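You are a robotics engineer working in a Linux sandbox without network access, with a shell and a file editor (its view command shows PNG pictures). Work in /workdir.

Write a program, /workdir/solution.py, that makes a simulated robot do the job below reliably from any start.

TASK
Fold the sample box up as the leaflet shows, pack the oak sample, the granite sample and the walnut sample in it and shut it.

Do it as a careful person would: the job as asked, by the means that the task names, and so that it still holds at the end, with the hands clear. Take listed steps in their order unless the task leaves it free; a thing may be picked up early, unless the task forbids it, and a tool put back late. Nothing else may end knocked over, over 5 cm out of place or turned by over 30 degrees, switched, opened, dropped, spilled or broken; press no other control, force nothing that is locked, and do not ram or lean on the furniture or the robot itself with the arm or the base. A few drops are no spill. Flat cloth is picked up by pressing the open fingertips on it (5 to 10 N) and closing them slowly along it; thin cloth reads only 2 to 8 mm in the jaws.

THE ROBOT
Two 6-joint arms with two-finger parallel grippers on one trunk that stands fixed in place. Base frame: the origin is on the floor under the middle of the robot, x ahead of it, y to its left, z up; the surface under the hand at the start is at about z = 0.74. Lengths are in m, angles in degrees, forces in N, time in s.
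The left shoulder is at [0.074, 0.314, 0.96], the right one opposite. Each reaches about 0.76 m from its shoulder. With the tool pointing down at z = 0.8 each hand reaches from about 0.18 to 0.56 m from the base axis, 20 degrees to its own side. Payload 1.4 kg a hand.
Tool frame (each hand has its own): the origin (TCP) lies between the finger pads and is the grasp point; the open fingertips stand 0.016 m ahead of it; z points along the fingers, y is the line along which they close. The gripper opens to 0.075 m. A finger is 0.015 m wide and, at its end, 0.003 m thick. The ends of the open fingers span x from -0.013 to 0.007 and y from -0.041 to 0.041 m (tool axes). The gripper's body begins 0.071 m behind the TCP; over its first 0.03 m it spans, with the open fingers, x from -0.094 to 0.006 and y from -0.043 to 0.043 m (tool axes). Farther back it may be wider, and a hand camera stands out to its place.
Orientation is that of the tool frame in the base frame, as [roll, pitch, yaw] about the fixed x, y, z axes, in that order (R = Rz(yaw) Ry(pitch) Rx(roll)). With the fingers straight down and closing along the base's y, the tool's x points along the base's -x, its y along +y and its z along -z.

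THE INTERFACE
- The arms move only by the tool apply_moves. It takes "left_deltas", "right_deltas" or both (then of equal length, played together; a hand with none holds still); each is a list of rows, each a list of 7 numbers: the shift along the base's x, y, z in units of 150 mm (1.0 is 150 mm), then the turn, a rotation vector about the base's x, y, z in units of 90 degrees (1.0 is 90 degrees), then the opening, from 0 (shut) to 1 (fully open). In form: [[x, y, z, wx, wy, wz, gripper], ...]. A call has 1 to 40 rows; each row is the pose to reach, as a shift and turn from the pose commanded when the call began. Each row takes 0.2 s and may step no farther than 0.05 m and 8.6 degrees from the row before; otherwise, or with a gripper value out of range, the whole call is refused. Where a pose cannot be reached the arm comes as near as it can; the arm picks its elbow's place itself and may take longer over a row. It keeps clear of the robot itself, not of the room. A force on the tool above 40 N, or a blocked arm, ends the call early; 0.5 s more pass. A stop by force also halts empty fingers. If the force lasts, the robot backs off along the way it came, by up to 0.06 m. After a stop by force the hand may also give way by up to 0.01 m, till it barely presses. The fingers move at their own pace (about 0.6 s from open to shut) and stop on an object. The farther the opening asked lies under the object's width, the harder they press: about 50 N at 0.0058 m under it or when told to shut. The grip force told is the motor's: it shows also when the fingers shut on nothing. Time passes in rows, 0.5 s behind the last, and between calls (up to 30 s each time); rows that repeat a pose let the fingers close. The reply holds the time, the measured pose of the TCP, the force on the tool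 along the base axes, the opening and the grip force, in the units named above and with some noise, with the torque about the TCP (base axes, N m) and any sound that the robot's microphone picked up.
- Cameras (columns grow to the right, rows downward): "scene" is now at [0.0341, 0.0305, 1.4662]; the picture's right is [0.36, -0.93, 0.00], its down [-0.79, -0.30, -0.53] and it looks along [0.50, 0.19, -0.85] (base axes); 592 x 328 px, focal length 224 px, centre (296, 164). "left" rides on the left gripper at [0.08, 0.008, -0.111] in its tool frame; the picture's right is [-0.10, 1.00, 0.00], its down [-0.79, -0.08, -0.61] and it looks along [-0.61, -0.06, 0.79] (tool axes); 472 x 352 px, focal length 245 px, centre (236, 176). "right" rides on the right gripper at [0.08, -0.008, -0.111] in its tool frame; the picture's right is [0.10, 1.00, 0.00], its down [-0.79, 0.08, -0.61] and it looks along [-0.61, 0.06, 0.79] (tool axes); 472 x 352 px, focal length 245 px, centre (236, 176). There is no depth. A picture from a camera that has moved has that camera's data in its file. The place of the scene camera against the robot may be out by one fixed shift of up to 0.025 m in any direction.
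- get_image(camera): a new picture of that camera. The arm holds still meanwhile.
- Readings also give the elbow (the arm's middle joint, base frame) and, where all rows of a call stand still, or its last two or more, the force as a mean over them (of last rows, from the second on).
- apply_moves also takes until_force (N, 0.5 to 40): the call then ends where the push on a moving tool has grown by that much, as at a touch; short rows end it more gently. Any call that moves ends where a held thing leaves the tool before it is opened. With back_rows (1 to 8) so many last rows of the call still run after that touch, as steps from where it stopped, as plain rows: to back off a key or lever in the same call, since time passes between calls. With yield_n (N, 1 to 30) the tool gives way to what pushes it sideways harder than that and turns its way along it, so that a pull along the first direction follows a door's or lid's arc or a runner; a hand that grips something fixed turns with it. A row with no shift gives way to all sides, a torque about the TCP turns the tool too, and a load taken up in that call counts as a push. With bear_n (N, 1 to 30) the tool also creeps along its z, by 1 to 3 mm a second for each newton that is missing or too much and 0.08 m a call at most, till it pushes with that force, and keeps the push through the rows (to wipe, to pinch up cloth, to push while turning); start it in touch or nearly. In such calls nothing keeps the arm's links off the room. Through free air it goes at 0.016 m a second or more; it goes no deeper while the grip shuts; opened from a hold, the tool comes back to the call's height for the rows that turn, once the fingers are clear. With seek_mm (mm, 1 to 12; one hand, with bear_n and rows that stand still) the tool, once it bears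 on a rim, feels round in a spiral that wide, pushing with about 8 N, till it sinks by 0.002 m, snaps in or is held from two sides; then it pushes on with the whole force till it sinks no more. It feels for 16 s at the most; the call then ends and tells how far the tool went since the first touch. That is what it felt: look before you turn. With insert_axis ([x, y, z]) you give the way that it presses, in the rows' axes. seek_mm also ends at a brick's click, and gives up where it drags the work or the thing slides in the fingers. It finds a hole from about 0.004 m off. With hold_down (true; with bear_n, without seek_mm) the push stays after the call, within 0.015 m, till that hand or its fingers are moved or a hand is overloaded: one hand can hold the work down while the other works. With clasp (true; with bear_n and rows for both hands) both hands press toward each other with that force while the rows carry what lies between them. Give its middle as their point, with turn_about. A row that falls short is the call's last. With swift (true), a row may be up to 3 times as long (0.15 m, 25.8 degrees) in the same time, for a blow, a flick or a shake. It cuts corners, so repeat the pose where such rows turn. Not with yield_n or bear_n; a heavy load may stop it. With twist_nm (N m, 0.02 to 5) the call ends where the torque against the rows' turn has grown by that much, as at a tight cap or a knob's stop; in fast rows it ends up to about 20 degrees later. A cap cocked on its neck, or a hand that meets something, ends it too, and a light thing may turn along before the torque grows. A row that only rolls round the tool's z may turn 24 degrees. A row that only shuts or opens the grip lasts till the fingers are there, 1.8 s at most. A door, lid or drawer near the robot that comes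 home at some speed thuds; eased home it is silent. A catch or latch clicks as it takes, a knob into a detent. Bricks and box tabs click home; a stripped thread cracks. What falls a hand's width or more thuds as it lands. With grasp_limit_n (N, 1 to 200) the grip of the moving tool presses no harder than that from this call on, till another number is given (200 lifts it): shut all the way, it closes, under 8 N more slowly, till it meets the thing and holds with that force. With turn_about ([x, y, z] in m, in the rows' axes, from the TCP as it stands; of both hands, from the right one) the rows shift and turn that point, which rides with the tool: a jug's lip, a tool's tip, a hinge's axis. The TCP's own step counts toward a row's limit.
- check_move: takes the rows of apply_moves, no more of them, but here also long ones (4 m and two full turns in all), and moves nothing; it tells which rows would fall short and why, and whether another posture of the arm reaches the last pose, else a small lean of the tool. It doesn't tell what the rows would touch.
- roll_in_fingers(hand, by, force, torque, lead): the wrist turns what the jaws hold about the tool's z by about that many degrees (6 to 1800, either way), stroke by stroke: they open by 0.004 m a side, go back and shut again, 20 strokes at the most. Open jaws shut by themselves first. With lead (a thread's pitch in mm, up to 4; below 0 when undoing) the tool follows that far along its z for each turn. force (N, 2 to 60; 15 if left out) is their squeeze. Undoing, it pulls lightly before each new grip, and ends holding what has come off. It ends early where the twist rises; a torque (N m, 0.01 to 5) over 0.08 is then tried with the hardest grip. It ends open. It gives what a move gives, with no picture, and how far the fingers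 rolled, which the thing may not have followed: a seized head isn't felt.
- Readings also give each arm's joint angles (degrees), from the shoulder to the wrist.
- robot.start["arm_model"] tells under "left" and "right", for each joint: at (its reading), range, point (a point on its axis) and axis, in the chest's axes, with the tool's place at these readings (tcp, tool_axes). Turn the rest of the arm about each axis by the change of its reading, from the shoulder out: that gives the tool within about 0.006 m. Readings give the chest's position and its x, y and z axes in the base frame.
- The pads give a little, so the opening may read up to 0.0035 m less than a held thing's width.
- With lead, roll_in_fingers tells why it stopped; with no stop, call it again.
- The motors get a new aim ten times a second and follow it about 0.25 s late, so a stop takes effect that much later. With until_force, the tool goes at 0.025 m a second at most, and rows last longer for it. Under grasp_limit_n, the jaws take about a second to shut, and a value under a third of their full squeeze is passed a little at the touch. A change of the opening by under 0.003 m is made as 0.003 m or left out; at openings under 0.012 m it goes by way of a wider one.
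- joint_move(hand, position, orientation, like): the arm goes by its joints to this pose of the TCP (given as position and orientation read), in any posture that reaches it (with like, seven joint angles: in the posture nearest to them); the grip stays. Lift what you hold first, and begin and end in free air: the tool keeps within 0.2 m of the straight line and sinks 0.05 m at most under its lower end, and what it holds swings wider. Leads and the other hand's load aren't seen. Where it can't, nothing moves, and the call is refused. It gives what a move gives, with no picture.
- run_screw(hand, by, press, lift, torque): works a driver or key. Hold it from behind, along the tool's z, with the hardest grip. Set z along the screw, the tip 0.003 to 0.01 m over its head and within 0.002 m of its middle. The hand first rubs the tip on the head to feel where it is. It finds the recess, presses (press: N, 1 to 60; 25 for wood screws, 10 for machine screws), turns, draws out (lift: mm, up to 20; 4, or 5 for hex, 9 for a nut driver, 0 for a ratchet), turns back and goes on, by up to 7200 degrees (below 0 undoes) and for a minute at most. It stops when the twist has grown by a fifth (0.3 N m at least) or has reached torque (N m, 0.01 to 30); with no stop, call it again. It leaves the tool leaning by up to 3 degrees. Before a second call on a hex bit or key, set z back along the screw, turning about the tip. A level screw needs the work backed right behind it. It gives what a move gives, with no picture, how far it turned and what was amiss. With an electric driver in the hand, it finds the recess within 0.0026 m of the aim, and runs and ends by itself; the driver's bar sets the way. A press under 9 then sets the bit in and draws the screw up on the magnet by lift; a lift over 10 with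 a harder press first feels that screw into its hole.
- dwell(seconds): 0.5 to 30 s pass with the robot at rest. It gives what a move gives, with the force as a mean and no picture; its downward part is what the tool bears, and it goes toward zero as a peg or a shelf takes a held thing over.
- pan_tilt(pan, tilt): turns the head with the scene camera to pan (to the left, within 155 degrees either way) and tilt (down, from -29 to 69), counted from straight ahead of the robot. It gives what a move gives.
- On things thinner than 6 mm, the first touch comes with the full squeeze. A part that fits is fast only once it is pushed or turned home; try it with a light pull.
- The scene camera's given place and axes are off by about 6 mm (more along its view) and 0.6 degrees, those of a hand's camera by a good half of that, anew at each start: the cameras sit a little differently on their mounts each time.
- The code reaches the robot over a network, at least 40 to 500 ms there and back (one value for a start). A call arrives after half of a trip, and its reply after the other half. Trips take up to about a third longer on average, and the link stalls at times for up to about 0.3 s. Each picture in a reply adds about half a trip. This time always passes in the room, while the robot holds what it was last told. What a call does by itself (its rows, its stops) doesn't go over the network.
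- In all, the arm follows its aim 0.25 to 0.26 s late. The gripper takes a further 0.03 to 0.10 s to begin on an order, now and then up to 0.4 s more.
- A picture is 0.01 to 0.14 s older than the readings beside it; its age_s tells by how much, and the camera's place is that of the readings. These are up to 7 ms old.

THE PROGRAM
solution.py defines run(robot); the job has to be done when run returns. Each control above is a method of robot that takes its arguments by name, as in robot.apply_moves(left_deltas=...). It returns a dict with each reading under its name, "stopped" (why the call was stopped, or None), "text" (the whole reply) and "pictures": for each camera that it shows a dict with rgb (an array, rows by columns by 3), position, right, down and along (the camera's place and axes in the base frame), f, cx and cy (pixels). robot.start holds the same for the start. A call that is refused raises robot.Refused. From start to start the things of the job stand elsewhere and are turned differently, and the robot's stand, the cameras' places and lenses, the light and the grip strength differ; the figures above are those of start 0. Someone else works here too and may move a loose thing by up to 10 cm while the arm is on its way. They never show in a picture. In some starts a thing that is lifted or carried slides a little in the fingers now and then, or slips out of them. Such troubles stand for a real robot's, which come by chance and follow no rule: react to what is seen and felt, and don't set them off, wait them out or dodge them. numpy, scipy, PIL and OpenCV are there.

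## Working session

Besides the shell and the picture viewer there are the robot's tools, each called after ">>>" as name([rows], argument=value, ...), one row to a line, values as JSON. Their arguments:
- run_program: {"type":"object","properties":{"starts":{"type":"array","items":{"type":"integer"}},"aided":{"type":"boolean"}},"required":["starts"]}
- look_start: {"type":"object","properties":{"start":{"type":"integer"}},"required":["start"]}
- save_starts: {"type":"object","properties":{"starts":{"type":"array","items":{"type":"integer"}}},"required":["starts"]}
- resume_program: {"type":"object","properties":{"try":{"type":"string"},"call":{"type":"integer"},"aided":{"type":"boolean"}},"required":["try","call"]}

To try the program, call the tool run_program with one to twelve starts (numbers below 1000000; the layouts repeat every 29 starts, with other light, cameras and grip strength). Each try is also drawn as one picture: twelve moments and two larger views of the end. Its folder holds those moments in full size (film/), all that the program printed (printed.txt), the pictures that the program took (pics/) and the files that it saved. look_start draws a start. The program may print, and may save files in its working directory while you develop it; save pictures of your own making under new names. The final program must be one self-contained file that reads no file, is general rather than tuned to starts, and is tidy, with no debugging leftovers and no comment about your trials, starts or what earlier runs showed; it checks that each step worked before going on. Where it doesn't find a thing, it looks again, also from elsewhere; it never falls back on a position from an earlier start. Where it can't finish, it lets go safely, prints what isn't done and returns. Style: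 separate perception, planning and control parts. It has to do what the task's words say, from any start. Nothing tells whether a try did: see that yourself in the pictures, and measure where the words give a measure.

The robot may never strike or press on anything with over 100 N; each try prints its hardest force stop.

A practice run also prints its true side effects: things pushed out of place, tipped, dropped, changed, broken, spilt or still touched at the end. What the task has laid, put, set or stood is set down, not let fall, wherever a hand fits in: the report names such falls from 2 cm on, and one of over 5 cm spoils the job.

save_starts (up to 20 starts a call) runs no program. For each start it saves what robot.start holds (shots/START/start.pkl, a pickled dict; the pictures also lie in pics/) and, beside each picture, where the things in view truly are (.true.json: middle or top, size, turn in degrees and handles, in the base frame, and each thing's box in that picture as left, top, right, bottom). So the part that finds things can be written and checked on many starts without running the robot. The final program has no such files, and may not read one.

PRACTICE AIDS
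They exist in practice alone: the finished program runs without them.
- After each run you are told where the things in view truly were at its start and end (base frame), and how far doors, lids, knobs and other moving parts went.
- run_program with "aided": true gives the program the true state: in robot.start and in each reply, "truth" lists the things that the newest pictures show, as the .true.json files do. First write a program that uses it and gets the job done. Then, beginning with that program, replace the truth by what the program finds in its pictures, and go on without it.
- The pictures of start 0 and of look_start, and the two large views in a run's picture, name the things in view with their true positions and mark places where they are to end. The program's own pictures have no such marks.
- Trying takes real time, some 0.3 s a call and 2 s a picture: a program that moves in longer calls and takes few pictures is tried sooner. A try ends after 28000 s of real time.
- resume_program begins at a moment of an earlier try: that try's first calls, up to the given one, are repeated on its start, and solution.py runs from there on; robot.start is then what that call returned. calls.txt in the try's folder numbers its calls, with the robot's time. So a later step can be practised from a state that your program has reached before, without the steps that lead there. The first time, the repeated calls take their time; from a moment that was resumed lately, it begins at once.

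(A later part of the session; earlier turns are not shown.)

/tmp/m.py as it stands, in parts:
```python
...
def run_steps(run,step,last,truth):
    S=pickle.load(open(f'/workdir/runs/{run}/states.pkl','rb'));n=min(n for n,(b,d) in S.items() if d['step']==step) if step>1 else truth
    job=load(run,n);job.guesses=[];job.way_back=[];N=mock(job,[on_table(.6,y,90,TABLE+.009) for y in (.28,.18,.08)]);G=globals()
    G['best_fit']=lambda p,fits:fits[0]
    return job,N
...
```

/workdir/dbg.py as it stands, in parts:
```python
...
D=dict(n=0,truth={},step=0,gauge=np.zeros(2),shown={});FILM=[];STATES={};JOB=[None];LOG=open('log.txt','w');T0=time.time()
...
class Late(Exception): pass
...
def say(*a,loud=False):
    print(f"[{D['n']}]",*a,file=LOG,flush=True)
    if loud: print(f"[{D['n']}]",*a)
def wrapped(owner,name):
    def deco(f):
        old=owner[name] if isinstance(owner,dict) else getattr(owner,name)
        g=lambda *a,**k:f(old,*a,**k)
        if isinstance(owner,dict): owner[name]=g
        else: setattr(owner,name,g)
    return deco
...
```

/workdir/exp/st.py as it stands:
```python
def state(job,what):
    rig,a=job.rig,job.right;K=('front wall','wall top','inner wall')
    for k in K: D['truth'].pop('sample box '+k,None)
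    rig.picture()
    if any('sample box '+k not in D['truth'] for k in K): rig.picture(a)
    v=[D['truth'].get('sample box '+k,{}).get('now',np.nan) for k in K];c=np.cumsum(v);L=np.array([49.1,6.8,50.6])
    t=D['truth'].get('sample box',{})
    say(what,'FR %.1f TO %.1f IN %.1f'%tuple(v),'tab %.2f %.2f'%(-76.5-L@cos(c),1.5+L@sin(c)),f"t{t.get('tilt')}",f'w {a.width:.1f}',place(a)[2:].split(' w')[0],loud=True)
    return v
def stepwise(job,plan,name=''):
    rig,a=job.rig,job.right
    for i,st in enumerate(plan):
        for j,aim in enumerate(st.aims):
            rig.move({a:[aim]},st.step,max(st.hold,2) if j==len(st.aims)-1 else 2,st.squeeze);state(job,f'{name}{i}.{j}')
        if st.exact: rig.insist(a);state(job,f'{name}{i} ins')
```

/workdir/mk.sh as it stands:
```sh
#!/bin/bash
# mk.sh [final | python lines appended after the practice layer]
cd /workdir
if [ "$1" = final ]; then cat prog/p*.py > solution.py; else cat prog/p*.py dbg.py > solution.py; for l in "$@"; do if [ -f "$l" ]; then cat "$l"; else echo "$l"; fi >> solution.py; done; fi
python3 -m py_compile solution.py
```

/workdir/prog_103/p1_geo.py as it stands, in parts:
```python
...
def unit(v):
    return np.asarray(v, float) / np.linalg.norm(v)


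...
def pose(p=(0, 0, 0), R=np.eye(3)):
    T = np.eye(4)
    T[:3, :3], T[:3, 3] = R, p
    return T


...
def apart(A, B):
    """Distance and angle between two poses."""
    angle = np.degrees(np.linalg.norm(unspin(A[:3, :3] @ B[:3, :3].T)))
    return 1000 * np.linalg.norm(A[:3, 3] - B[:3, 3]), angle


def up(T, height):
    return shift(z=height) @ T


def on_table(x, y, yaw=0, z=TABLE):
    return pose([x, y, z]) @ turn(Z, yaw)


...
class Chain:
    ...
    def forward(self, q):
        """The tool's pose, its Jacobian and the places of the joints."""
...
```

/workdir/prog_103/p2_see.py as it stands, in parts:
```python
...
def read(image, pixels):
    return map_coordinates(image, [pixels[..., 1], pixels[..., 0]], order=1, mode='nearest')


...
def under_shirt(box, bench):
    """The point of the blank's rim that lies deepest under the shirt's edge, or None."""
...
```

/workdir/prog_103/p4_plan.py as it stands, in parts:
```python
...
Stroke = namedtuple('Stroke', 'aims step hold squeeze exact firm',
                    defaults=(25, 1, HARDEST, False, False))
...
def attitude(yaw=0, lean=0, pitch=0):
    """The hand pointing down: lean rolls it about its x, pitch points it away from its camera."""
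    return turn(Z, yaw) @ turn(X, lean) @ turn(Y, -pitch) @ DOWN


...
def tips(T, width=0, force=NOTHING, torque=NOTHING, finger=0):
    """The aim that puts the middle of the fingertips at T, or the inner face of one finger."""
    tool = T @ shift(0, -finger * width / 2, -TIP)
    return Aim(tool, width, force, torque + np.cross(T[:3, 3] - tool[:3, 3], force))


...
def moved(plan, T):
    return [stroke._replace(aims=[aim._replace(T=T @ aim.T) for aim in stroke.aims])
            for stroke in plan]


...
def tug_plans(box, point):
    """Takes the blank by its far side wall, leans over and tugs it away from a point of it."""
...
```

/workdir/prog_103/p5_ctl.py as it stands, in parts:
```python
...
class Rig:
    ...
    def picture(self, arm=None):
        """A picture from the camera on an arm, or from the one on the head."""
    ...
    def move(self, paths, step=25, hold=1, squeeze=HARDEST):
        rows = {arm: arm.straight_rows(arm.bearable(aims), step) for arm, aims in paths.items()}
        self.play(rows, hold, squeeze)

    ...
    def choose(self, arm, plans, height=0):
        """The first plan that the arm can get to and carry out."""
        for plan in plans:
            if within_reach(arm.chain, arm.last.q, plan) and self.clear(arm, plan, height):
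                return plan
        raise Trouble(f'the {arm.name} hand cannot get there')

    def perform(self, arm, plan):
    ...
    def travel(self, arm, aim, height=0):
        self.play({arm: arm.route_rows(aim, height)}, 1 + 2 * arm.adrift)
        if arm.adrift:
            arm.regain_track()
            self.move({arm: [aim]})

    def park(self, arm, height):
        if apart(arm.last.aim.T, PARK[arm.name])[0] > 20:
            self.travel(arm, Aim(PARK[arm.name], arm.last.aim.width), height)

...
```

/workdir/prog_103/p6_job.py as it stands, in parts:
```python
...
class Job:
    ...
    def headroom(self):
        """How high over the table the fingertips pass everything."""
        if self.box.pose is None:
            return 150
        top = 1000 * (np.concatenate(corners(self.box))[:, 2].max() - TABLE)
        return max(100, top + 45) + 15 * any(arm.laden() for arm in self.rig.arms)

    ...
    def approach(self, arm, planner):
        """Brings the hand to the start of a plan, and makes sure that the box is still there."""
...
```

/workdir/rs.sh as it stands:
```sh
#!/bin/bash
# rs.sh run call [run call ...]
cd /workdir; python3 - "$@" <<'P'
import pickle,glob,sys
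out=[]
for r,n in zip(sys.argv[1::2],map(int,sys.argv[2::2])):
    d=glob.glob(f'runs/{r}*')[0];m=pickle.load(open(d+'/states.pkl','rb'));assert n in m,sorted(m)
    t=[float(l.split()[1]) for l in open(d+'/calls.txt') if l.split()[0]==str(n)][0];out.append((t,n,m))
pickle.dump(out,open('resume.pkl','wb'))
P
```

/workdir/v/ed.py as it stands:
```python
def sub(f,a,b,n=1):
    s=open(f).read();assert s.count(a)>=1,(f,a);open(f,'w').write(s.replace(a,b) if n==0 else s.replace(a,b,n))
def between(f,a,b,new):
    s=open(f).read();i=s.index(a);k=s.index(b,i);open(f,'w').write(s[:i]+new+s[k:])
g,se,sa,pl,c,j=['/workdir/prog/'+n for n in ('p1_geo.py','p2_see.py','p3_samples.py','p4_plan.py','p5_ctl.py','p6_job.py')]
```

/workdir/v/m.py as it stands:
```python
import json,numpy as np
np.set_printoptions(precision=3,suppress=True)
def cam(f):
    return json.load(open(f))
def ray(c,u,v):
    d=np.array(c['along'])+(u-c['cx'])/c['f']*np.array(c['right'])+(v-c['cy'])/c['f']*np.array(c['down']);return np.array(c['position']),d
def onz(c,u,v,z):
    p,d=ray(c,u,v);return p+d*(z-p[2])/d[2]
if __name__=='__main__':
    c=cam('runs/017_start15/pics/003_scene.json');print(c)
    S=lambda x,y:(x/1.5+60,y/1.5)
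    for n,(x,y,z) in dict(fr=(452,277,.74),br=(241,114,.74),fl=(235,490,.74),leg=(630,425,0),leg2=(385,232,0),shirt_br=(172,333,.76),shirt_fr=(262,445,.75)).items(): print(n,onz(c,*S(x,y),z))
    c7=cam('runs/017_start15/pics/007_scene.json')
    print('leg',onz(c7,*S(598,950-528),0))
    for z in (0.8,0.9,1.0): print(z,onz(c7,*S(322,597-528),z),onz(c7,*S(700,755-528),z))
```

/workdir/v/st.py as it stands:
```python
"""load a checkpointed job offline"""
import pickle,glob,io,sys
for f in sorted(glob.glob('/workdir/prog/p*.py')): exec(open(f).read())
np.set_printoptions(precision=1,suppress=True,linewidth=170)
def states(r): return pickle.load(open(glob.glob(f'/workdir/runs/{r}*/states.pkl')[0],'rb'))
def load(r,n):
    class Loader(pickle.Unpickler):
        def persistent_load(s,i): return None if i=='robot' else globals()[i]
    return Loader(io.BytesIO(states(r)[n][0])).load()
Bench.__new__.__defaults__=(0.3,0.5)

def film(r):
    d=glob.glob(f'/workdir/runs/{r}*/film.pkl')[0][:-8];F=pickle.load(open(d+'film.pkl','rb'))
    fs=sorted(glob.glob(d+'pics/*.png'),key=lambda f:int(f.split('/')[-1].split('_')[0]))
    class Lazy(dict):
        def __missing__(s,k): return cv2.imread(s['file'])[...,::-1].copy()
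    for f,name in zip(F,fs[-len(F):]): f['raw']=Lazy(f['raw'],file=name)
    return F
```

View /workdir/v/a.png

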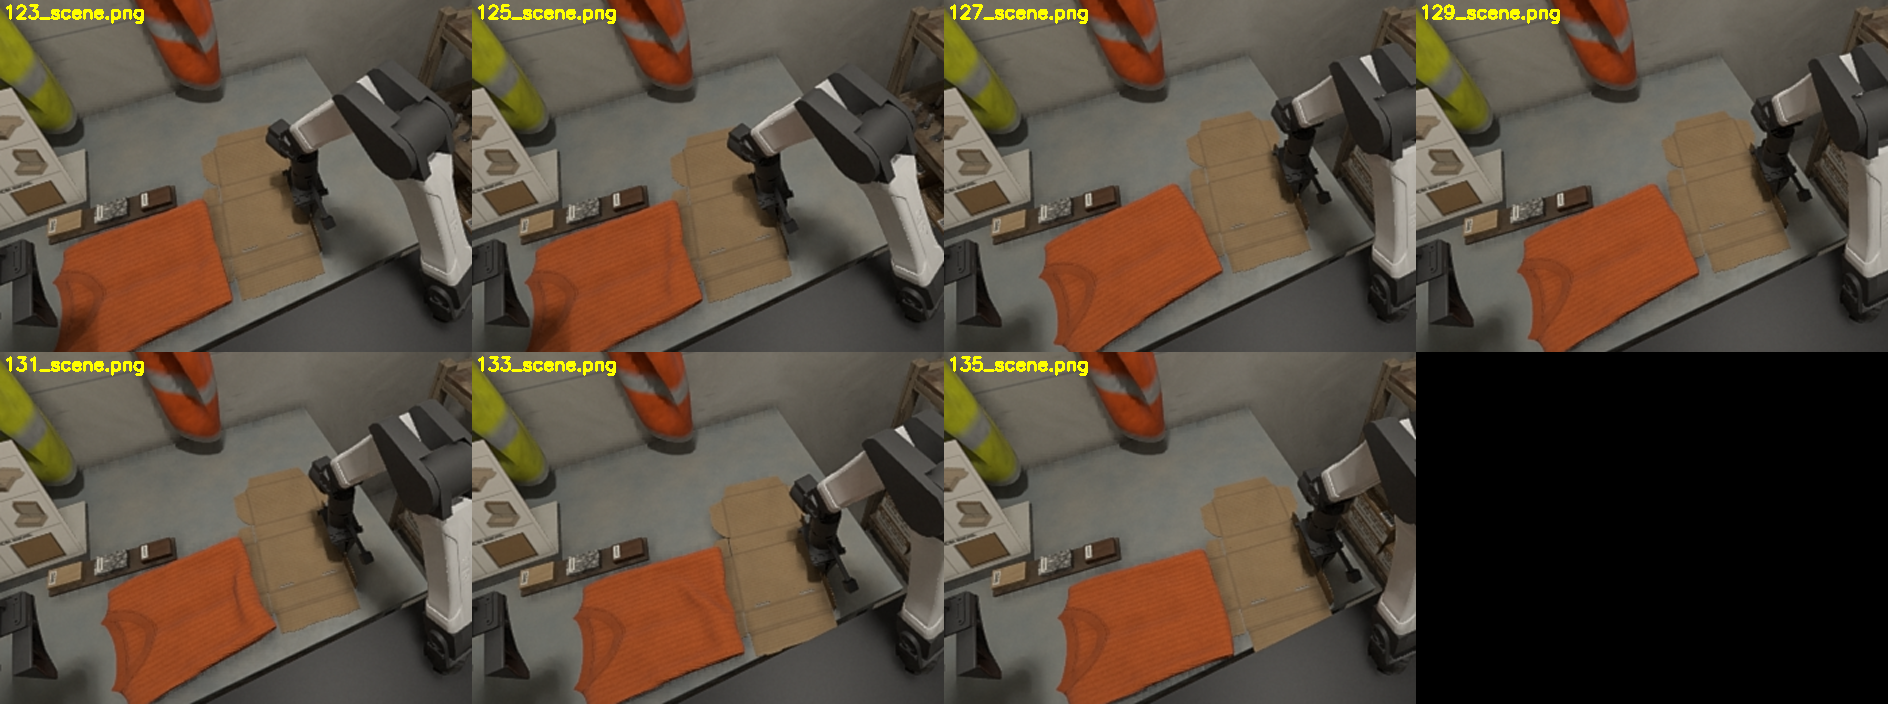

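```bash
cd /workdir; python3 - <<'P'
exec(open('/workdir/v/ed.py').read())
between(pl,"# The stages of a tug","\n\ndef place_for_sides",'''# The stages of a tug: how far it goes on, its force and the force with which the shirt is held.
TUGS = ((60, 0, 8), (10, 18, 18), (10, 25, 25), (10, 30, 30), (10, 33, 33))
''')
between(pl,"def pin_plans","def take_strokes",'''def pinch_plans(bench, point, way):
    """Pinches the shirt beyond a point, holds it against tugs along a way, and lays it back.

    The hand leans away from the tugs, since the arm is stiffest along its fingers.
    """
    x = np.clip(point[0], bench.shirt_front + 0.03, bench.shirt_back - 0.03)
    for lean, yaw, pitch in itertools.product((52, 44, 34), (0, -20, 20), (0, 12, 24)):
        foot = on_table(x, max(point[1], bench.shirt + 0.02) + 0.03, yaw)
        down, leaning = up(foot, 10) @ attitude(0, 0, pitch), up(foot, 40) @ attitude(0, -lean, pitch)
        yield [Stroke([tips(up(down, h), 56) for h in (70, 24)]),
               Stroke([tips(down, 56), tips(down, 56, -12 * Z)], 10, 2),
               Stroke([tips(down, width, -12 * Z) for width in np.linspace(56, 0, 9)], hold=4),
               Stroke([tips(up(down, 20)), tips(leaning)], 15),
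               Stroke([tips(leaning, 0, -force * way) for _, _, force in TUGS]),
               Stroke([tips(leaning), tips(up(down, 16))], 15),
               Stroke([tips(up(down, 16), 40)], hold=3), Stroke([tips(up(down, 70), 40)])]


''')
between(j,"    def tug(self, point):","    def free_from_shirt",'''    def tug(self, point):
        """The left hand holds the shirt, while the right one tugs harder till the blank comes."""
        def come(since):
            return pose(way * (way @ (self.right.T - since.T)[:3, 3]))

        plan = self.approach(self.right, lambda box: tug_plans(box, point))
        self.rig.perform(self.right, plan[:3])
        start, tugs, leave = self.right.last.aim, plan[3].aims, plan[4:]
        way = unit(tugs[-1].force)
        pinch = self.rig.choose(self.left, pinch_plans(self.bench, point, way))
        self.rig.travel(self.left, pinch[0].aims[0], self.headroom())
        self.rig.perform(self.left, pinch[:4])
        with contextlib.suppress(Halted):
            for tug, hold in zip(tugs, pinch[4].aims):
                tug = tug._replace(T=come(start) @ tug.T)
                self.rig.move({self.right: [tug], self.left: [hold]}, 10, 2)
                if -way @ self.right.load[:3] < 6:
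                    break
        leave = moved(leave, come(leave[0].aims[0]))
        self.rig.move({self.right: leave[0].aims[:1], self.left: pinch[5].aims[:1]})
        self.rig.perform(self.left, pinch[5:])
        self.rig.perform(self.right, leave)

''')
P
cat v/mock.py | head -60; cat > /tmp/m2.py <<'P'
exec(open('/tmp/m.py').read().split("job,N=run_steps")[0])
for r,n in (('100_start123',122),('100_start116',91)):
    job,N=run_steps(r,1,2,n);point=under_shirt(job.box,job.bench);print(r,point*1000,np.array(job.bench)*1000,job.box.angles)
    old=job.rig.move
    def mv(paths,*a,**k):
        old(paths,*a,**k)
        for arm in paths: print('  ',arm.name,np.round(arm.last.aim.T[:3,3]*1000),np.round(arm.last.aim.T[:3,2],2)*10,np.round(arm.last.aim.force),'give',round(apart(arm.last.command,arm.nominal.forward(arm.last.q)[0])[0]),arm.last.aim.width)
        job.right.load=np.array([0,20,0,0,0,0.])
    job.rig.move=mv
    job.tug(point)
P
python3 /tmp/m2.py
```

```text
"""kinematic mock: runs job code offline against a robot that does what it is told; perception is stubbed"""
exec(open('/workdir/v/st.py').read())
import time
class Mock:
    class Refused(Exception): pass
def mock(job,samples):
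    rig=job.rig;N=[0,0]
    def call(control,**k):
        N[0]+=1
        return dict(text='',stopped=None)
    rig.call=call
    def play(rows,hold=1,squeeze=200):
        N[1]+=max(map(len,rows.values()))+hold+2.5
        for arm,own in rows.items():
            arm.last=own[-1];arm.q=own[-1].q;arm.T,arm.J,arm.joints=arm.chain.forward(arm.q);arm.width=own[-1].aim.width or (50 if tip_height(own[-1].aim)<40 or arm.width==50 else 0)
            low=min(tip_height(r.aim) for r in own);bad=[i for i,r in enumerate(own) if fouls(job.box,r.aim.T,5)]
            if bad and not QUIET[0]: print('   foul',arm.name,bad,len(own),own[bad[0]].aim.T[:3,3]*1000)
    rig.play=play
    class P: free=None;cover=lambda *a:None
    rig.picture=lambda arm=None:P()
    G=globals()
    G['find_sample']=lambda p,kind,point,o:Sample(samples[len(job.packed)],.6)
    G['match_sample']=lambda p,kind,near,*a,**k:Sample(near,.6)
    G['refit_box']=lambda p,box,*a,**k:Fit(box,0,0,200,.9)
    G['track_box']=lambda p,box,*a,**k:Fit(box,0,0,200+box.angles['lid'],.9)
    return N
QUIET=[0]
if __name__=='__main__':
    for y,S in ((-.16,[(.626,.289,88),(.622,.183,88),(.619,.077,88)]),(-.203,[(.679,.131,90),(.68,.025,90),(.68,-.081,90)]),(-.254,[(.529,.084,90),(.528,-.022,90),(.527,-.128,90)]),(-.16,[(.612,.017,108),(.579,.117,108),(.546,.218,108)]),(-.16,[(.595,.387,85),(.586,.281,85),(.577,.175,85)])):
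        job=load('100_start147',min(n for n,(b,d) in pickle.load(open('runs/100_start147/states.pkl','rb')).items() if d['step']==10));job.guesses=[];job.packed=[];job.box=Box(on_table(.355,y,90),job.box.angles);N=mock(job,[on_table(*s,TABLE+.009) for s in S]);t0=time.time();QUIET[0]=0
        for name,step in job.steps()[10:]:
            QUIET[0]=name[0]=='s';step();print(name,N[1]*.2,job.packed[-1][:3,3]*1000)
        print(time.time()-t0)
100_start123 [376.5 -22.5 740. ] [ 242. -574.  -86.  294.  570.] {'floor': np.float64(-9.117230737872066e-06), 'front': np.float64(-5.645301470480464e-06), 'top': np.float64(-2.6858307424331825e-06), 'inner': np.float64(-2.2792047739029134e-06), 'back': np.float64(-2.3170777964287998e-05), 'lid': np.float64(-2.2211766616410975e-05), 'tuck': np.float64(-7.949147471870581e-06), ('side', 1): np.float64(3.2046148340710455e-08), ('front ear', 1): np.float64(0.0), ('back ear', 1): np.float64(-4.762781702273555e-06), ('wing', 1): np.float64(8.487619744621786e-07), ('side', -1): np.float64(69.26637715754853), ('front ear', -1): np.float64(-0.9197935316605117), ('back ear', -1): np.float64(-1.2064160148730692), ('wing', -1): np.float64(4.619033176142836e-06)}
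   right [ 377. -311.  776.] [ 2.   4.6 -8.7] [0. 0. 0.] give 7 44.0
   right [ 377. -311.  776.] [ 2.   4.6 -8.7] [0. 0. 0.] give 7 0.0
   right [ 370. -327.  786.] [ 3.3  7.8 -5.3] [0. 0. 0.] give 2 0.0
   left [377.   8. 790.] [ -0.   0. -10.] [0. 0. 0.] give 9 56.0
   left [377.   8. 766.] [ -0.   0. -10.] [  0.   0. -12.] give 43 56.0
   left [377.   8. 766.] [ -0.   0. -10.] [  0.   0. -12.] give 43 0.0
   left [377.  20. 790.] [-0.  -7.9 -6.2] [0. 0. 0.] give 6 0.0
   right [ 371. -387.  786.] [ 3.3  7.8 -5.3] [0. 0. 0.] give 5 0.0
   left [377.  20. 790.] [-0.  -7.9 -6.2] [-0.  8.  0.] give 30 0.0
   right [ 371. -397.  786.] [ 3.3  7.8 -5.3] [  0. -18.   0.] give 72 0.0
   left [377.  20. 790.] [-0.  -7.9 -6.2] [-0. 18.  0.] give 60 0.0
   right [ 372. -407.  786.] [ 3.3  7.8 -5.3] [  0. -23.   0.] give 93 0.0
   left [377.  20. 790.] [-0.  -7.9 -6.2] [-0. 25.  0.] give 82 0.0
   right [ 372. -417.  786.] [ 3.3  7.8 -5.3] [  0. -23.   0.] give 91 0.0
   left [377.  20. 790.] [-0.  -7.9 -6.2] [-0. 29.  0.] give 94 0.0
   right [ 372. -427.  786.] [ 3.3  7.8 -5.3] [  0. -22.   0.] give 90 0.0
   left [377.  20. 790.] [-0.  -7.9 -6.2] [-0. 29.  0.] give 94 0.0
   right [ 372. -427.  786.] [ 3.3  7.8 -5.3] [0. 0. 0.] give 5 0.0
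   left [377.  20. 790.] [-0.  -7.9 -6.2] [0. 0. 0.] give 6 0.0
   left [377.   8. 782.] [  0.  -0. -10.] [0. 0. 0.] give 4 0.0
   left [377.   8. 782.] [  0.  -0. -10.] [0. 0. 0.] give 4 40.0
   left [377.   8. 836.] [  0.  -0. -10.] [0. 0. 0.] give 7 40.0
   right [ 379. -411.  776.] [ 2.   4.6 -8.7] [0. 0. 0.] give 2 0.0
   right [ 379. -411.  776.] [ 2.   4.6 -8.7] [0. 0. 0.] give 2 44.0
   right [ 367. -439.  828.] [ 2.   4.6 -8.7] [0. 0. 0.] give 7 44.0
100_start116 [309.3 107.6 740. ] [ 186. -418.   66.  238.  518.] {'floor': np.float64(-2.8008610404782723e-05), 'front': np.float64(-1.0582285483252379e-05), 'top': np.float64(-5.564625401377022e-06), 'inner': np.float64(-4.869715127967194e-06), 'back': np.float64(-1.8576977353687155e-06), 'lid': np.float64(-2.527532651639703e-06), 'tuck': np.float64(-1.8346273082953868e-06), ('side', 1): np.float64(3.9051169600465527e-07), ('front ear', 1): np.float64(-1.0320092620206403e-07), ('back ear', 1): np.float64(-1.7440822112969904e-06), ('wing', 1): np.float64(-3.486718532778873e-08), ('side', -1): np.float64(57.088133350179554), ('front ear', -1): np.float64(0.6362687679557107), ('back ear', -1): np.float64(-0.25451065568652986), ('wing', -1): np.float64(1.6963128701094407e-06)}
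   right [ 343. -169.  774.] [ 0.5  5.  -8.7] [0. 0. 0.] give 7 44.0
   right [ 343. -169.  774.] [ 0.5  5.  -8.7] [0. 0. 0.] give 7 0.0
   right [ 341. -181.  786.] [ 0.9  8.4 -5.3] [0. 0. 0.] give 1 0.0
   left [309. 138. 790.] [  0.  -0. -10.] [0. 0. 0.] give 6 56.0
   left [309. 138. 766.] [  0.  -0. -10.] [  0.   0. -12.] give 24 56.0
   left [309. 138. 766.] [  0.  -0. -10.] [  0.   0. -12.] give 24 0.0
   left [309. 150. 790.] [ 0.  -7.9 -6.2] [0. 0. 0.] give 3 0.0
   right [ 349. -241.  786.] [ 0.9  8.4 -5.3] [0. 0. 0.] give 4 0.0
   left [309. 150. 790.] [ 0.  -7.9 -6.2] [-1.  8.  0.] give 21 0.0
   right [ 350. -251.  786.] [ 0.9  8.4 -5.3] [  2. -18.   0.] give 62 0.0
   left [309. 150. 790.] [ 0.  -7.9 -6.2] [-2. 18.  0.] give 45 0.0
   right [ 352. -261.  786.] [ 0.9  8.4 -5.3] [  3. -25.   0.] give 87 0.0
   left [309. 150. 790.] [ 0.  -7.9 -6.2] [-3. 25.  0.] give 61 0.0
   right [ 353. -271.  786.] [ 0.9  8.4 -5.3] [  3. -26.   0.] give 94 0.0
   left [309. 150. 790.] [ 0.  -7.9 -6.2] [-4. 30.  0.] give 73 0.0
   right [ 354. -280.  786.] [ 0.9  8.4 -5.3] [  3. -26.   0.] give 93 0.0
   left [309. 150. 790.] [ 0.  -7.9 -6.2] [-4. 33.  0.] give 80 0.0
   right [ 354. -280.  786.] [ 0.9  8.4 -5.3] [0. 0. 0.] give 4 0.0
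   left [309. 150. 790.] [ 0.  -7.9 -6.2] [0. 0. 0.] give 3 0.0
   left [309. 138. 782.] [ -0.  -0. -10.] [0. 0. 0.] give 2 0.0
   left [309. 138. 782.] [ -0.  -0. -10.] [0. 0. 0.] give 2 40.0
   left [309. 138. 836.] [ -0.  -0. -10.] [0. 0. 0.] give 6 40.0
   right [ 355. -268.  774.] [ 0.5  5.  -8.7] [0. 0. 0.] give 1 0.0
   right [ 355. -268.  774.] [ 0.5  5.  -8.7] [0. 0. 0.] give 1 44.0
   right [ 352. -297.  826.] [ 0.5  5.  -8.7] [0. 0. 0.] give 7 44.0
```

```bash
cd /workdir; cat > exp/x15.py <<'P'
def give(a): return round(apart(a.last.command,a.told)[0])
@wrapped(Rig,'move')
def _(old,s,paths,*a,**k):
    try: old(s,paths,*a,**k)
    finally:
        if s.left in paths and D['step']==1:
            if len(paths)==2: s.picture()
            say('tug',*[f"{a.name[0]} {np.round(a.T[:3,3]*1000)} e{np.round((a.T-a.last.aim.T)[:3,3]*1000)} F{np.round(a.load[:3])} g{give(a)} w{a.width:.1f}" for a in paths],f'{time.time()-T0:.0f}s',loud=True)
def _f(s):
    s.tug(under_shirt(s.box,s.bench));s.park(s.left,s.right);s.rig.picture()
    raise Late()
Job.free_from_shirt=_f
LIMIT=[1500,1500]
P
./mk.sh exp/x15.py; ./rs.sh 100_start116 91 100_start123 122
```

```text
(no output)
```

>>> resume_program(try="100_start123", call=122)

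```text
start 123: the program ran to its end; ended at 267 s after 13 calls; force stops 2, the hardest at 40 N; side effects: sample box right side is still touched; work tee is still touched; picture: runs/105_start123/film.png
truly, at the start (base frame, m): sample box middle [0.418, -0.229, 0.742], turned -114.0 degrees; oak sample middle [0.651, 0.146, 0.758], turned -179.0 degrees; sample box inside top [0.419, -0.23, 0.744], turned -114.0 degrees; granite sample middle [0.654, 0.04, 0.758], turned -179.0 degrees; walnut sample middle [0.656, -0.066, 0.758], turned -179.0 degrees; sample box front wall middle [0.325, -0.189, 0.742], turned to -0.1 degrees (shut 90.0, open 0.0); sample box wall top middle [0.3, -0.177, 0.742], turned to -0.0 degrees (shut 90.0, open 0.0); sample box right front ear middle [0.273, -0.304, 0.742], turned to -0.0 degrees (shut 90.0, open 0.0); sample box inner wall middle [0.275, -0.166, 0.742], turned to -0.0 degrees (shut 90.0, open 0.0); sample box right side middle [0.367, -0.345, 0.742], turned to 0.0 degrees (shut 90.0, open 0.0); sample box left front ear middle [0.375, -0.073, 0.744], turned to 1.0 degrees (shut 90.0, open 0.0); sample box back wall middle [0.511, -0.27, 0.742], turned to 0.0 degrees (shut 90.0, open 0.0); sample box left side middle [0.469, -0.114, 0.743], turned to 0.0 degrees (shut 90.0, open 0.0); sample box right back ear middle [0.459, -0.385, 0.742], turned to 0.1 degrees (shut 90.0, open 0.0); sample box left back ear middle [0.561, -0.155, 0.743], turned to -0.0 degrees (shut 90.0, open 0.0); sample box lid middle [0.598, -0.309, 0.742], turned to 0.0 degrees (shut 90.0, open 0.0)
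truly, at the end (base frame, m): sample box middle [0.426, -0.241, 0.768], turned -111.0 degrees; oak sample middle [0.651, 0.146, 0.758], turned -179.0 degrees; sample box inside top [0.428, -0.241, 0.769], turned -111.0 degrees; granite sample middle [0.654, 0.04, 0.758], turned -179.0 degrees; walnut sample middle [0.656, -0.066, 0.758], turned -179.0 degrees; sample box right side middle [0.383, -0.356, 0.785], turned to 25.2 degrees (shut 90.0, open 0.0); orange work t-shirt middle [0.428, 0.058, 0.754], its own corners (two of the hem, then the upper outer ends) [[0.376, 0.212, 0.749], [0.47, 0.216, 0.749], [0.526, 0.115, 0.75], [0.326, 0.099, 0.75]], the middle of its top edge [0.417, 0.231, 0.742], 26% lying open; sample box right back ear middle [0.476, -0.392, 0.775], turned to -1.2 degrees (shut 90.0, open 0.0); sample box right front ear middle [0.287, -0.319, 0.794], turned to -1.2 degrees (shut 90.0, open 0.0); sample box left front ear middle [0.376, -0.086, 0.768], turned to -4.7 degrees (shut 90.0, open 0.0); sample box back wall middle [0.52, -0.277, 0.759], turned to 0.8 degrees (shut 90.0, open 0.0); sample box front wall middle [0.332, -0.204, 0.777], turned to -0.7 degrees (shut 90.0, open 0.0); sample box left side middle [0.471, -0.123, 0.761], turned to -0.6 degrees (shut 90.0, open 0.0); sample box wall top middle [0.306, -0.194, 0.779], turned to -0.0 degrees (shut 90.0, open 0.0); sample box right lid wing middle [0.57, -0.421, 0.759], turned to 0.1 degrees (shut 90.0, open 0.0); sample box inner wall middle [0.281, -0.184, 0.781], turned to -0.0 degrees (shut 90.0, open 0.0)
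truly, parts that move: sample box front wall turns from 90 (shut) to 0 (open) degrees: -0.1 at the start, -1.3 to 0.1 on the way, -0.7 at the end; sample box wall top turns from 90 (shut) to 0 (open) degrees: -0 at the start, -0 to -0 on the way, -0 at the end; sample box right front ear turns from 90 (shut) to 0 (open) degrees: -0 at the start, -1.2 to -0 on the way, -1.2 at the end; sample box inner wall turns from 90 (shut) to 0 (open) degrees: -0 at the start, -0 to -0 on the way, -0 at the end; sample box right side turns from 90 (shut) to 0 (open) degrees: 0 at the start, 0 to 102.2 on the way, 25.2 at the end; sample box left front ear turns from 90 (shut) to 0 (open) degrees: 1 at the start, -4.7 to 3 on the way, -4.7 at the end; sample box back wall turns from 90 (shut) to 0 (open) degrees: 0 at the start, -0.9 to 0.8 on the way, 0.8 at the end; sample box left side turns from 90 (shut) to 0 (open) degrees: 0 at the start, -0.6 to 2 on the way, -0.6 at the end
[131] tug l [374.   3. 790.] e[-2. -4.  0.] F[ 1. -1.  2.] g8 w55.6 978s
[132] tug l [373.   4. 765.] e[-3. -3. -1.] F[-3.  2. 14.] g42 w55.6 1030s
[133] tug l [373.   9. 763.] e[-4.  1. -3.] F[ 2. -0. 13.] g39 w8.1 1384s
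[134] tug l [377.  22. 788.] e[ 1.  2. -2.] F[1. 0. 2.] g5 w7.0 1482s
[136] LATE in 1
1@122 1554s
```

```bash
cd /workdir; sed -i 's/LIMIT=.*/LIMIT=[1900,1900]/' exp/x15.py; python3 - <<'P'
exec(open('/workdir/v/ed.py').read())
sub(pl,"np.linspace(56, 0, 9)], hold=4)","np.linspace(48, 0, 6)], hold=3)")
P
./mk.sh exp/x15.py
```

```text
(no output)
```

>>> resume_program(try="100_start123", call=122)

```text
start 123: the program ran to its end; ended at 274 s after 26 calls; force stops 0; side effects: work tee was pushed out of place; sample box right side is still touched; work tee is still touched; picture: runs/106_start123/film.png
truly, at the start (base frame, m): sample box middle [0.418, -0.229, 0.742], turned -114.0 degrees; oak sample middle [0.651, 0.146, 0.758], turned -179.0 degrees; sample box inside top [0.419, -0.23, 0.744], turned -114.0 degrees; granite sample middle [0.654, 0.04, 0.758], turned -179.0 degrees; walnut sample middle [0.656, -0.066, 0.758], turned -179.0 degrees; sample box front wall middle [0.325, -0.189, 0.742], turned to -0.1 degrees (shut 90.0, open 0.0); sample box wall top middle [0.3, -0.177, 0.742], turned to -0.0 degrees (shut 90.0, open 0.0); sample box right front ear middle [0.273, -0.304, 0.742], turned to -0.0 degrees (shut 90.0, open 0.0); sample box inner wall middle [0.275, -0.166, 0.742], turned to -0.0 degrees (shut 90.0, open 0.0); sample box right side middle [0.367, -0.345, 0.742], turned to 0.0 degrees (shut 90.0, open 0.0); sample box left front ear middle [0.375, -0.073, 0.744], turned to 1.0 degrees (shut 90.0, open 0.0); sample box back wall middle [0.511, -0.27, 0.742], turned to 0.0 degrees (shut 90.0, open 0.0); sample box left side middle [0.469, -0.114, 0.743], turned to 0.0 degrees (shut 90.0, open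 0.0); sample box right back ear middle [0.459, -0.385, 0.742], turned to 0.1 degrees (shut 90.0, open 0.0); sample box left back ear middle [0.561, -0.155, 0.743], turned to -0.0 degrees (shut 90.0, open 0.0); sample box lid middle [0.598, -0.309, 0.742], turned to 0.0 degrees (shut 90.0, open 0.0)
truly, at the end (base frame, m): sample box middle [0.424, -0.329, 0.756], turned -111.0 degrees; oak sample middle [0.651, 0.146, 0.758], turned -179.0 degrees; sample box inside top [0.426, -0.329, 0.758], turned -111.0 degrees; granite sample middle [0.654, 0.04, 0.758], turned -179.0 degrees; walnut sample middle [0.656, -0.066, 0.758], turned -179.0 degrees; sample box right side middle [0.382, -0.443, 0.775], turned to 29.0 degrees (shut 90.0, open 0.0); orange work t-shirt middle [0.421, -0.019, 0.752], its own corners (two of the hem, then the upper outer ends) [[0.353, 0.129, 0.746], [0.445, 0.143, 0.748], [0.511, 0.047, 0.75], [0.32, 0.019, 0.75]], the middle of its top edge [0.396, 0.162, 0.742], 27% lying open; sample box right back ear middle [0.476, -0.479, 0.773], turned to -1.2 degrees (shut 90.0, open 0.0); sample box right front ear middle [0.286, -0.407, 0.777], turned to 0.9 degrees (shut 90.0, open 0.0); sample box front wall middle [0.329, -0.293, 0.758], turned to 1.0 degrees (shut 90.0, open 0.0); sample box back wall middle [0.519, -0.364, 0.755], turned to -1.0 degrees (shut 90.0, open 0.0); sample box wall top middle [0.303, -0.283, 0.759], turned to 1.4 degrees (shut 90.0, open 0.0); sample box right lid wing middle [0.571, -0.507, 0.757], turned to 0.1 degrees (shut 90.0, open 0.0); sample box inner wall middle [0.278, -0.274, 0.761], turned to 1.0 degrees (shut 90.0, open 0.0); sample box lid middle [0.609, -0.398, 0.751], turned to -0.7 degrees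 (shut 90.0, open 0.0); sample box left side middle [0.468, -0.211, 0.749], turned to 0.4 degrees (shut 90.0, open 0.0)
truly, parts that move: sample box front wall turns from 90 (shut) to 0 (open) degrees: -0.1 at the start, -1.1 to 3.2 on the way, 1 at the end; sample box wall top turns from 90 (shut) to 0 (open) degrees: -0 at the start, -0 to 1.4 on the way, 1.4 at the end; sample box right front ear turns from 90 (shut) to 0 (open) degrees: -0 at the start, -1.2 to 1.1 on the way, 0.9 at the end; sample box inner wall turns from 90 (shut) to 0 (open) degrees: -0 at the start, -0 to 1 on the way, 1 at the end; sample box right side turns from 90 (shut) to 0 (open) degrees: 0 at the start, 0 to 68.9 on the way, 29 at the end; sample box left front ear turns from 90 (shut) to 0 (open) degrees: 1 at the start, -4.8 to 2.4 on the way, 0.3 at the end; sample box back wall turns from 90 (shut) to 0 (open) degrees: 0 at the start, -2.2 to 1 on the way, -1 at the end; sample box left side turns from 90 (shut) to 0 (open) degrees: 0 at the start, -0.6 to 1.9 on the way, 0.4 at the end
[131] tug l [374.   3. 790.] e[-2. -4.  0.] F[0. 0. 2.] g8 w55.6 68s
[132] tug l [374.   5. 765.] e[-3. -3. -1.] F[-3.  1. 14.] g42 w55.6 115s
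[133] tug l [373.   9. 764.] e[-4.  1. -2.] F[-1.  1. 14.] g39 w7.6 250s
[134] tug l [377.  22. 788.] e[ 0.  2. -2.] F[-1.  0.  3.] g5 w6.7 341s
[136] tug r [ 368. -370.  793.] e[-4. 21.  7.] F[-2. 12.  2.] g29 w2.2 l [372.  27. 784.] e[-4.  7. -6.] F[-1. -6.  1.] g21 w6.7 416s
[138] tug r [ 375. -379.  785.] e[ 3.  1. -1.] F[ 4. 11. -3.] g70 w2.2 l [376.  30. 782.] e[-1. 10. -8.] F[ -1. -14.   2.] g48 w6.7 478s
[140] tug r [ 374. -389.  789.] e[2. 0. 3.] F[-3. 27.  2.] g96 w2.2 l [378.  30. 781.] e[ 1. 10. -9.] F[  1. -22.   1.] g69 w6.5 535s
[142] tug r [ 371. -392.  790.] e[-1.  7.  4.] F[-4. 32.  3.] g102 w2.2 l [376.  32. 780.] e[ -1.  11. -10.] F[ -1. -24.   2.] g79 w6.2 584s
[144] tug r [ 378. -453.  775.] e[  6. -51. -11.] F[-1.  4.  0.] g40 w2.2 l [374.  79. 760.] e[ -2.  59. -30.] F[ 1. -2.  4.] g33 w0.0 632s
[146] tug r [ 372. -453.  784.] e[-1. -0. -2.] F[-2.  6.  1.] g13 w2.2 l [371.  26. 782.] e[-6.  6. -8.] F[-2. -0.  1.] g6 w0.0 699s
[147] says: stopped in row 5 (left hand): the held thing left the tool; the commanded pose is now the measured one
[148] tug l [376.  14. 787.] e[ 0.  0. -0.] F[-0.  1.  1.] g0 w0.0 787s
[148] TROUBLE stopped in row 5 (left hand): the held thing left the tool; the commanded pose is now the measured one ['fold_far_side:2025', '_f:2455', 'tug:1971', 'perform:1726', 'move:1703', 'play:1676']
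[148] GAVE UP in 1 stopped in row 5 (left hand): the held thing left the tool; the commanded pose is now the measured one
1@122 787s
```

```bash
cd /workdir; cat > v/last.py <<'P'
import glob,os,cv2,sys,numpy as np
r,n,x0,x1,y0,y1=sys.argv[1],*map(int,sys.argv[2:7])
fs=sorted(glob.glob(f'runs/{r}*/pics/*scene.png'),key=lambda f:int(os.path.basename(f).split('_')[0]))[-n:]
ims=[cv2.resize((255*(cv2.imread(f)/255.)**.75).astype('u1')[y0:y1,x0:x1],(600,600*(y1-y0)//(x1-x0)),interpolation=cv2.INTER_CUBIC) for f in fs]
for i,f in zip(ims,fs): cv2.putText(i,os.path.basename(f),(3,18),0,0.6,(0,255,255),2)
while len(ims)%3: ims.append(ims[0]*0)
cv2.imwrite('v/a.png',np.vstack([np.hstack(ims[k:k+3]) for k in range(0,len(ims),3)]))
P
python3 v/last.py 106 6 140 360 130 280
```

```text
(no output)
```

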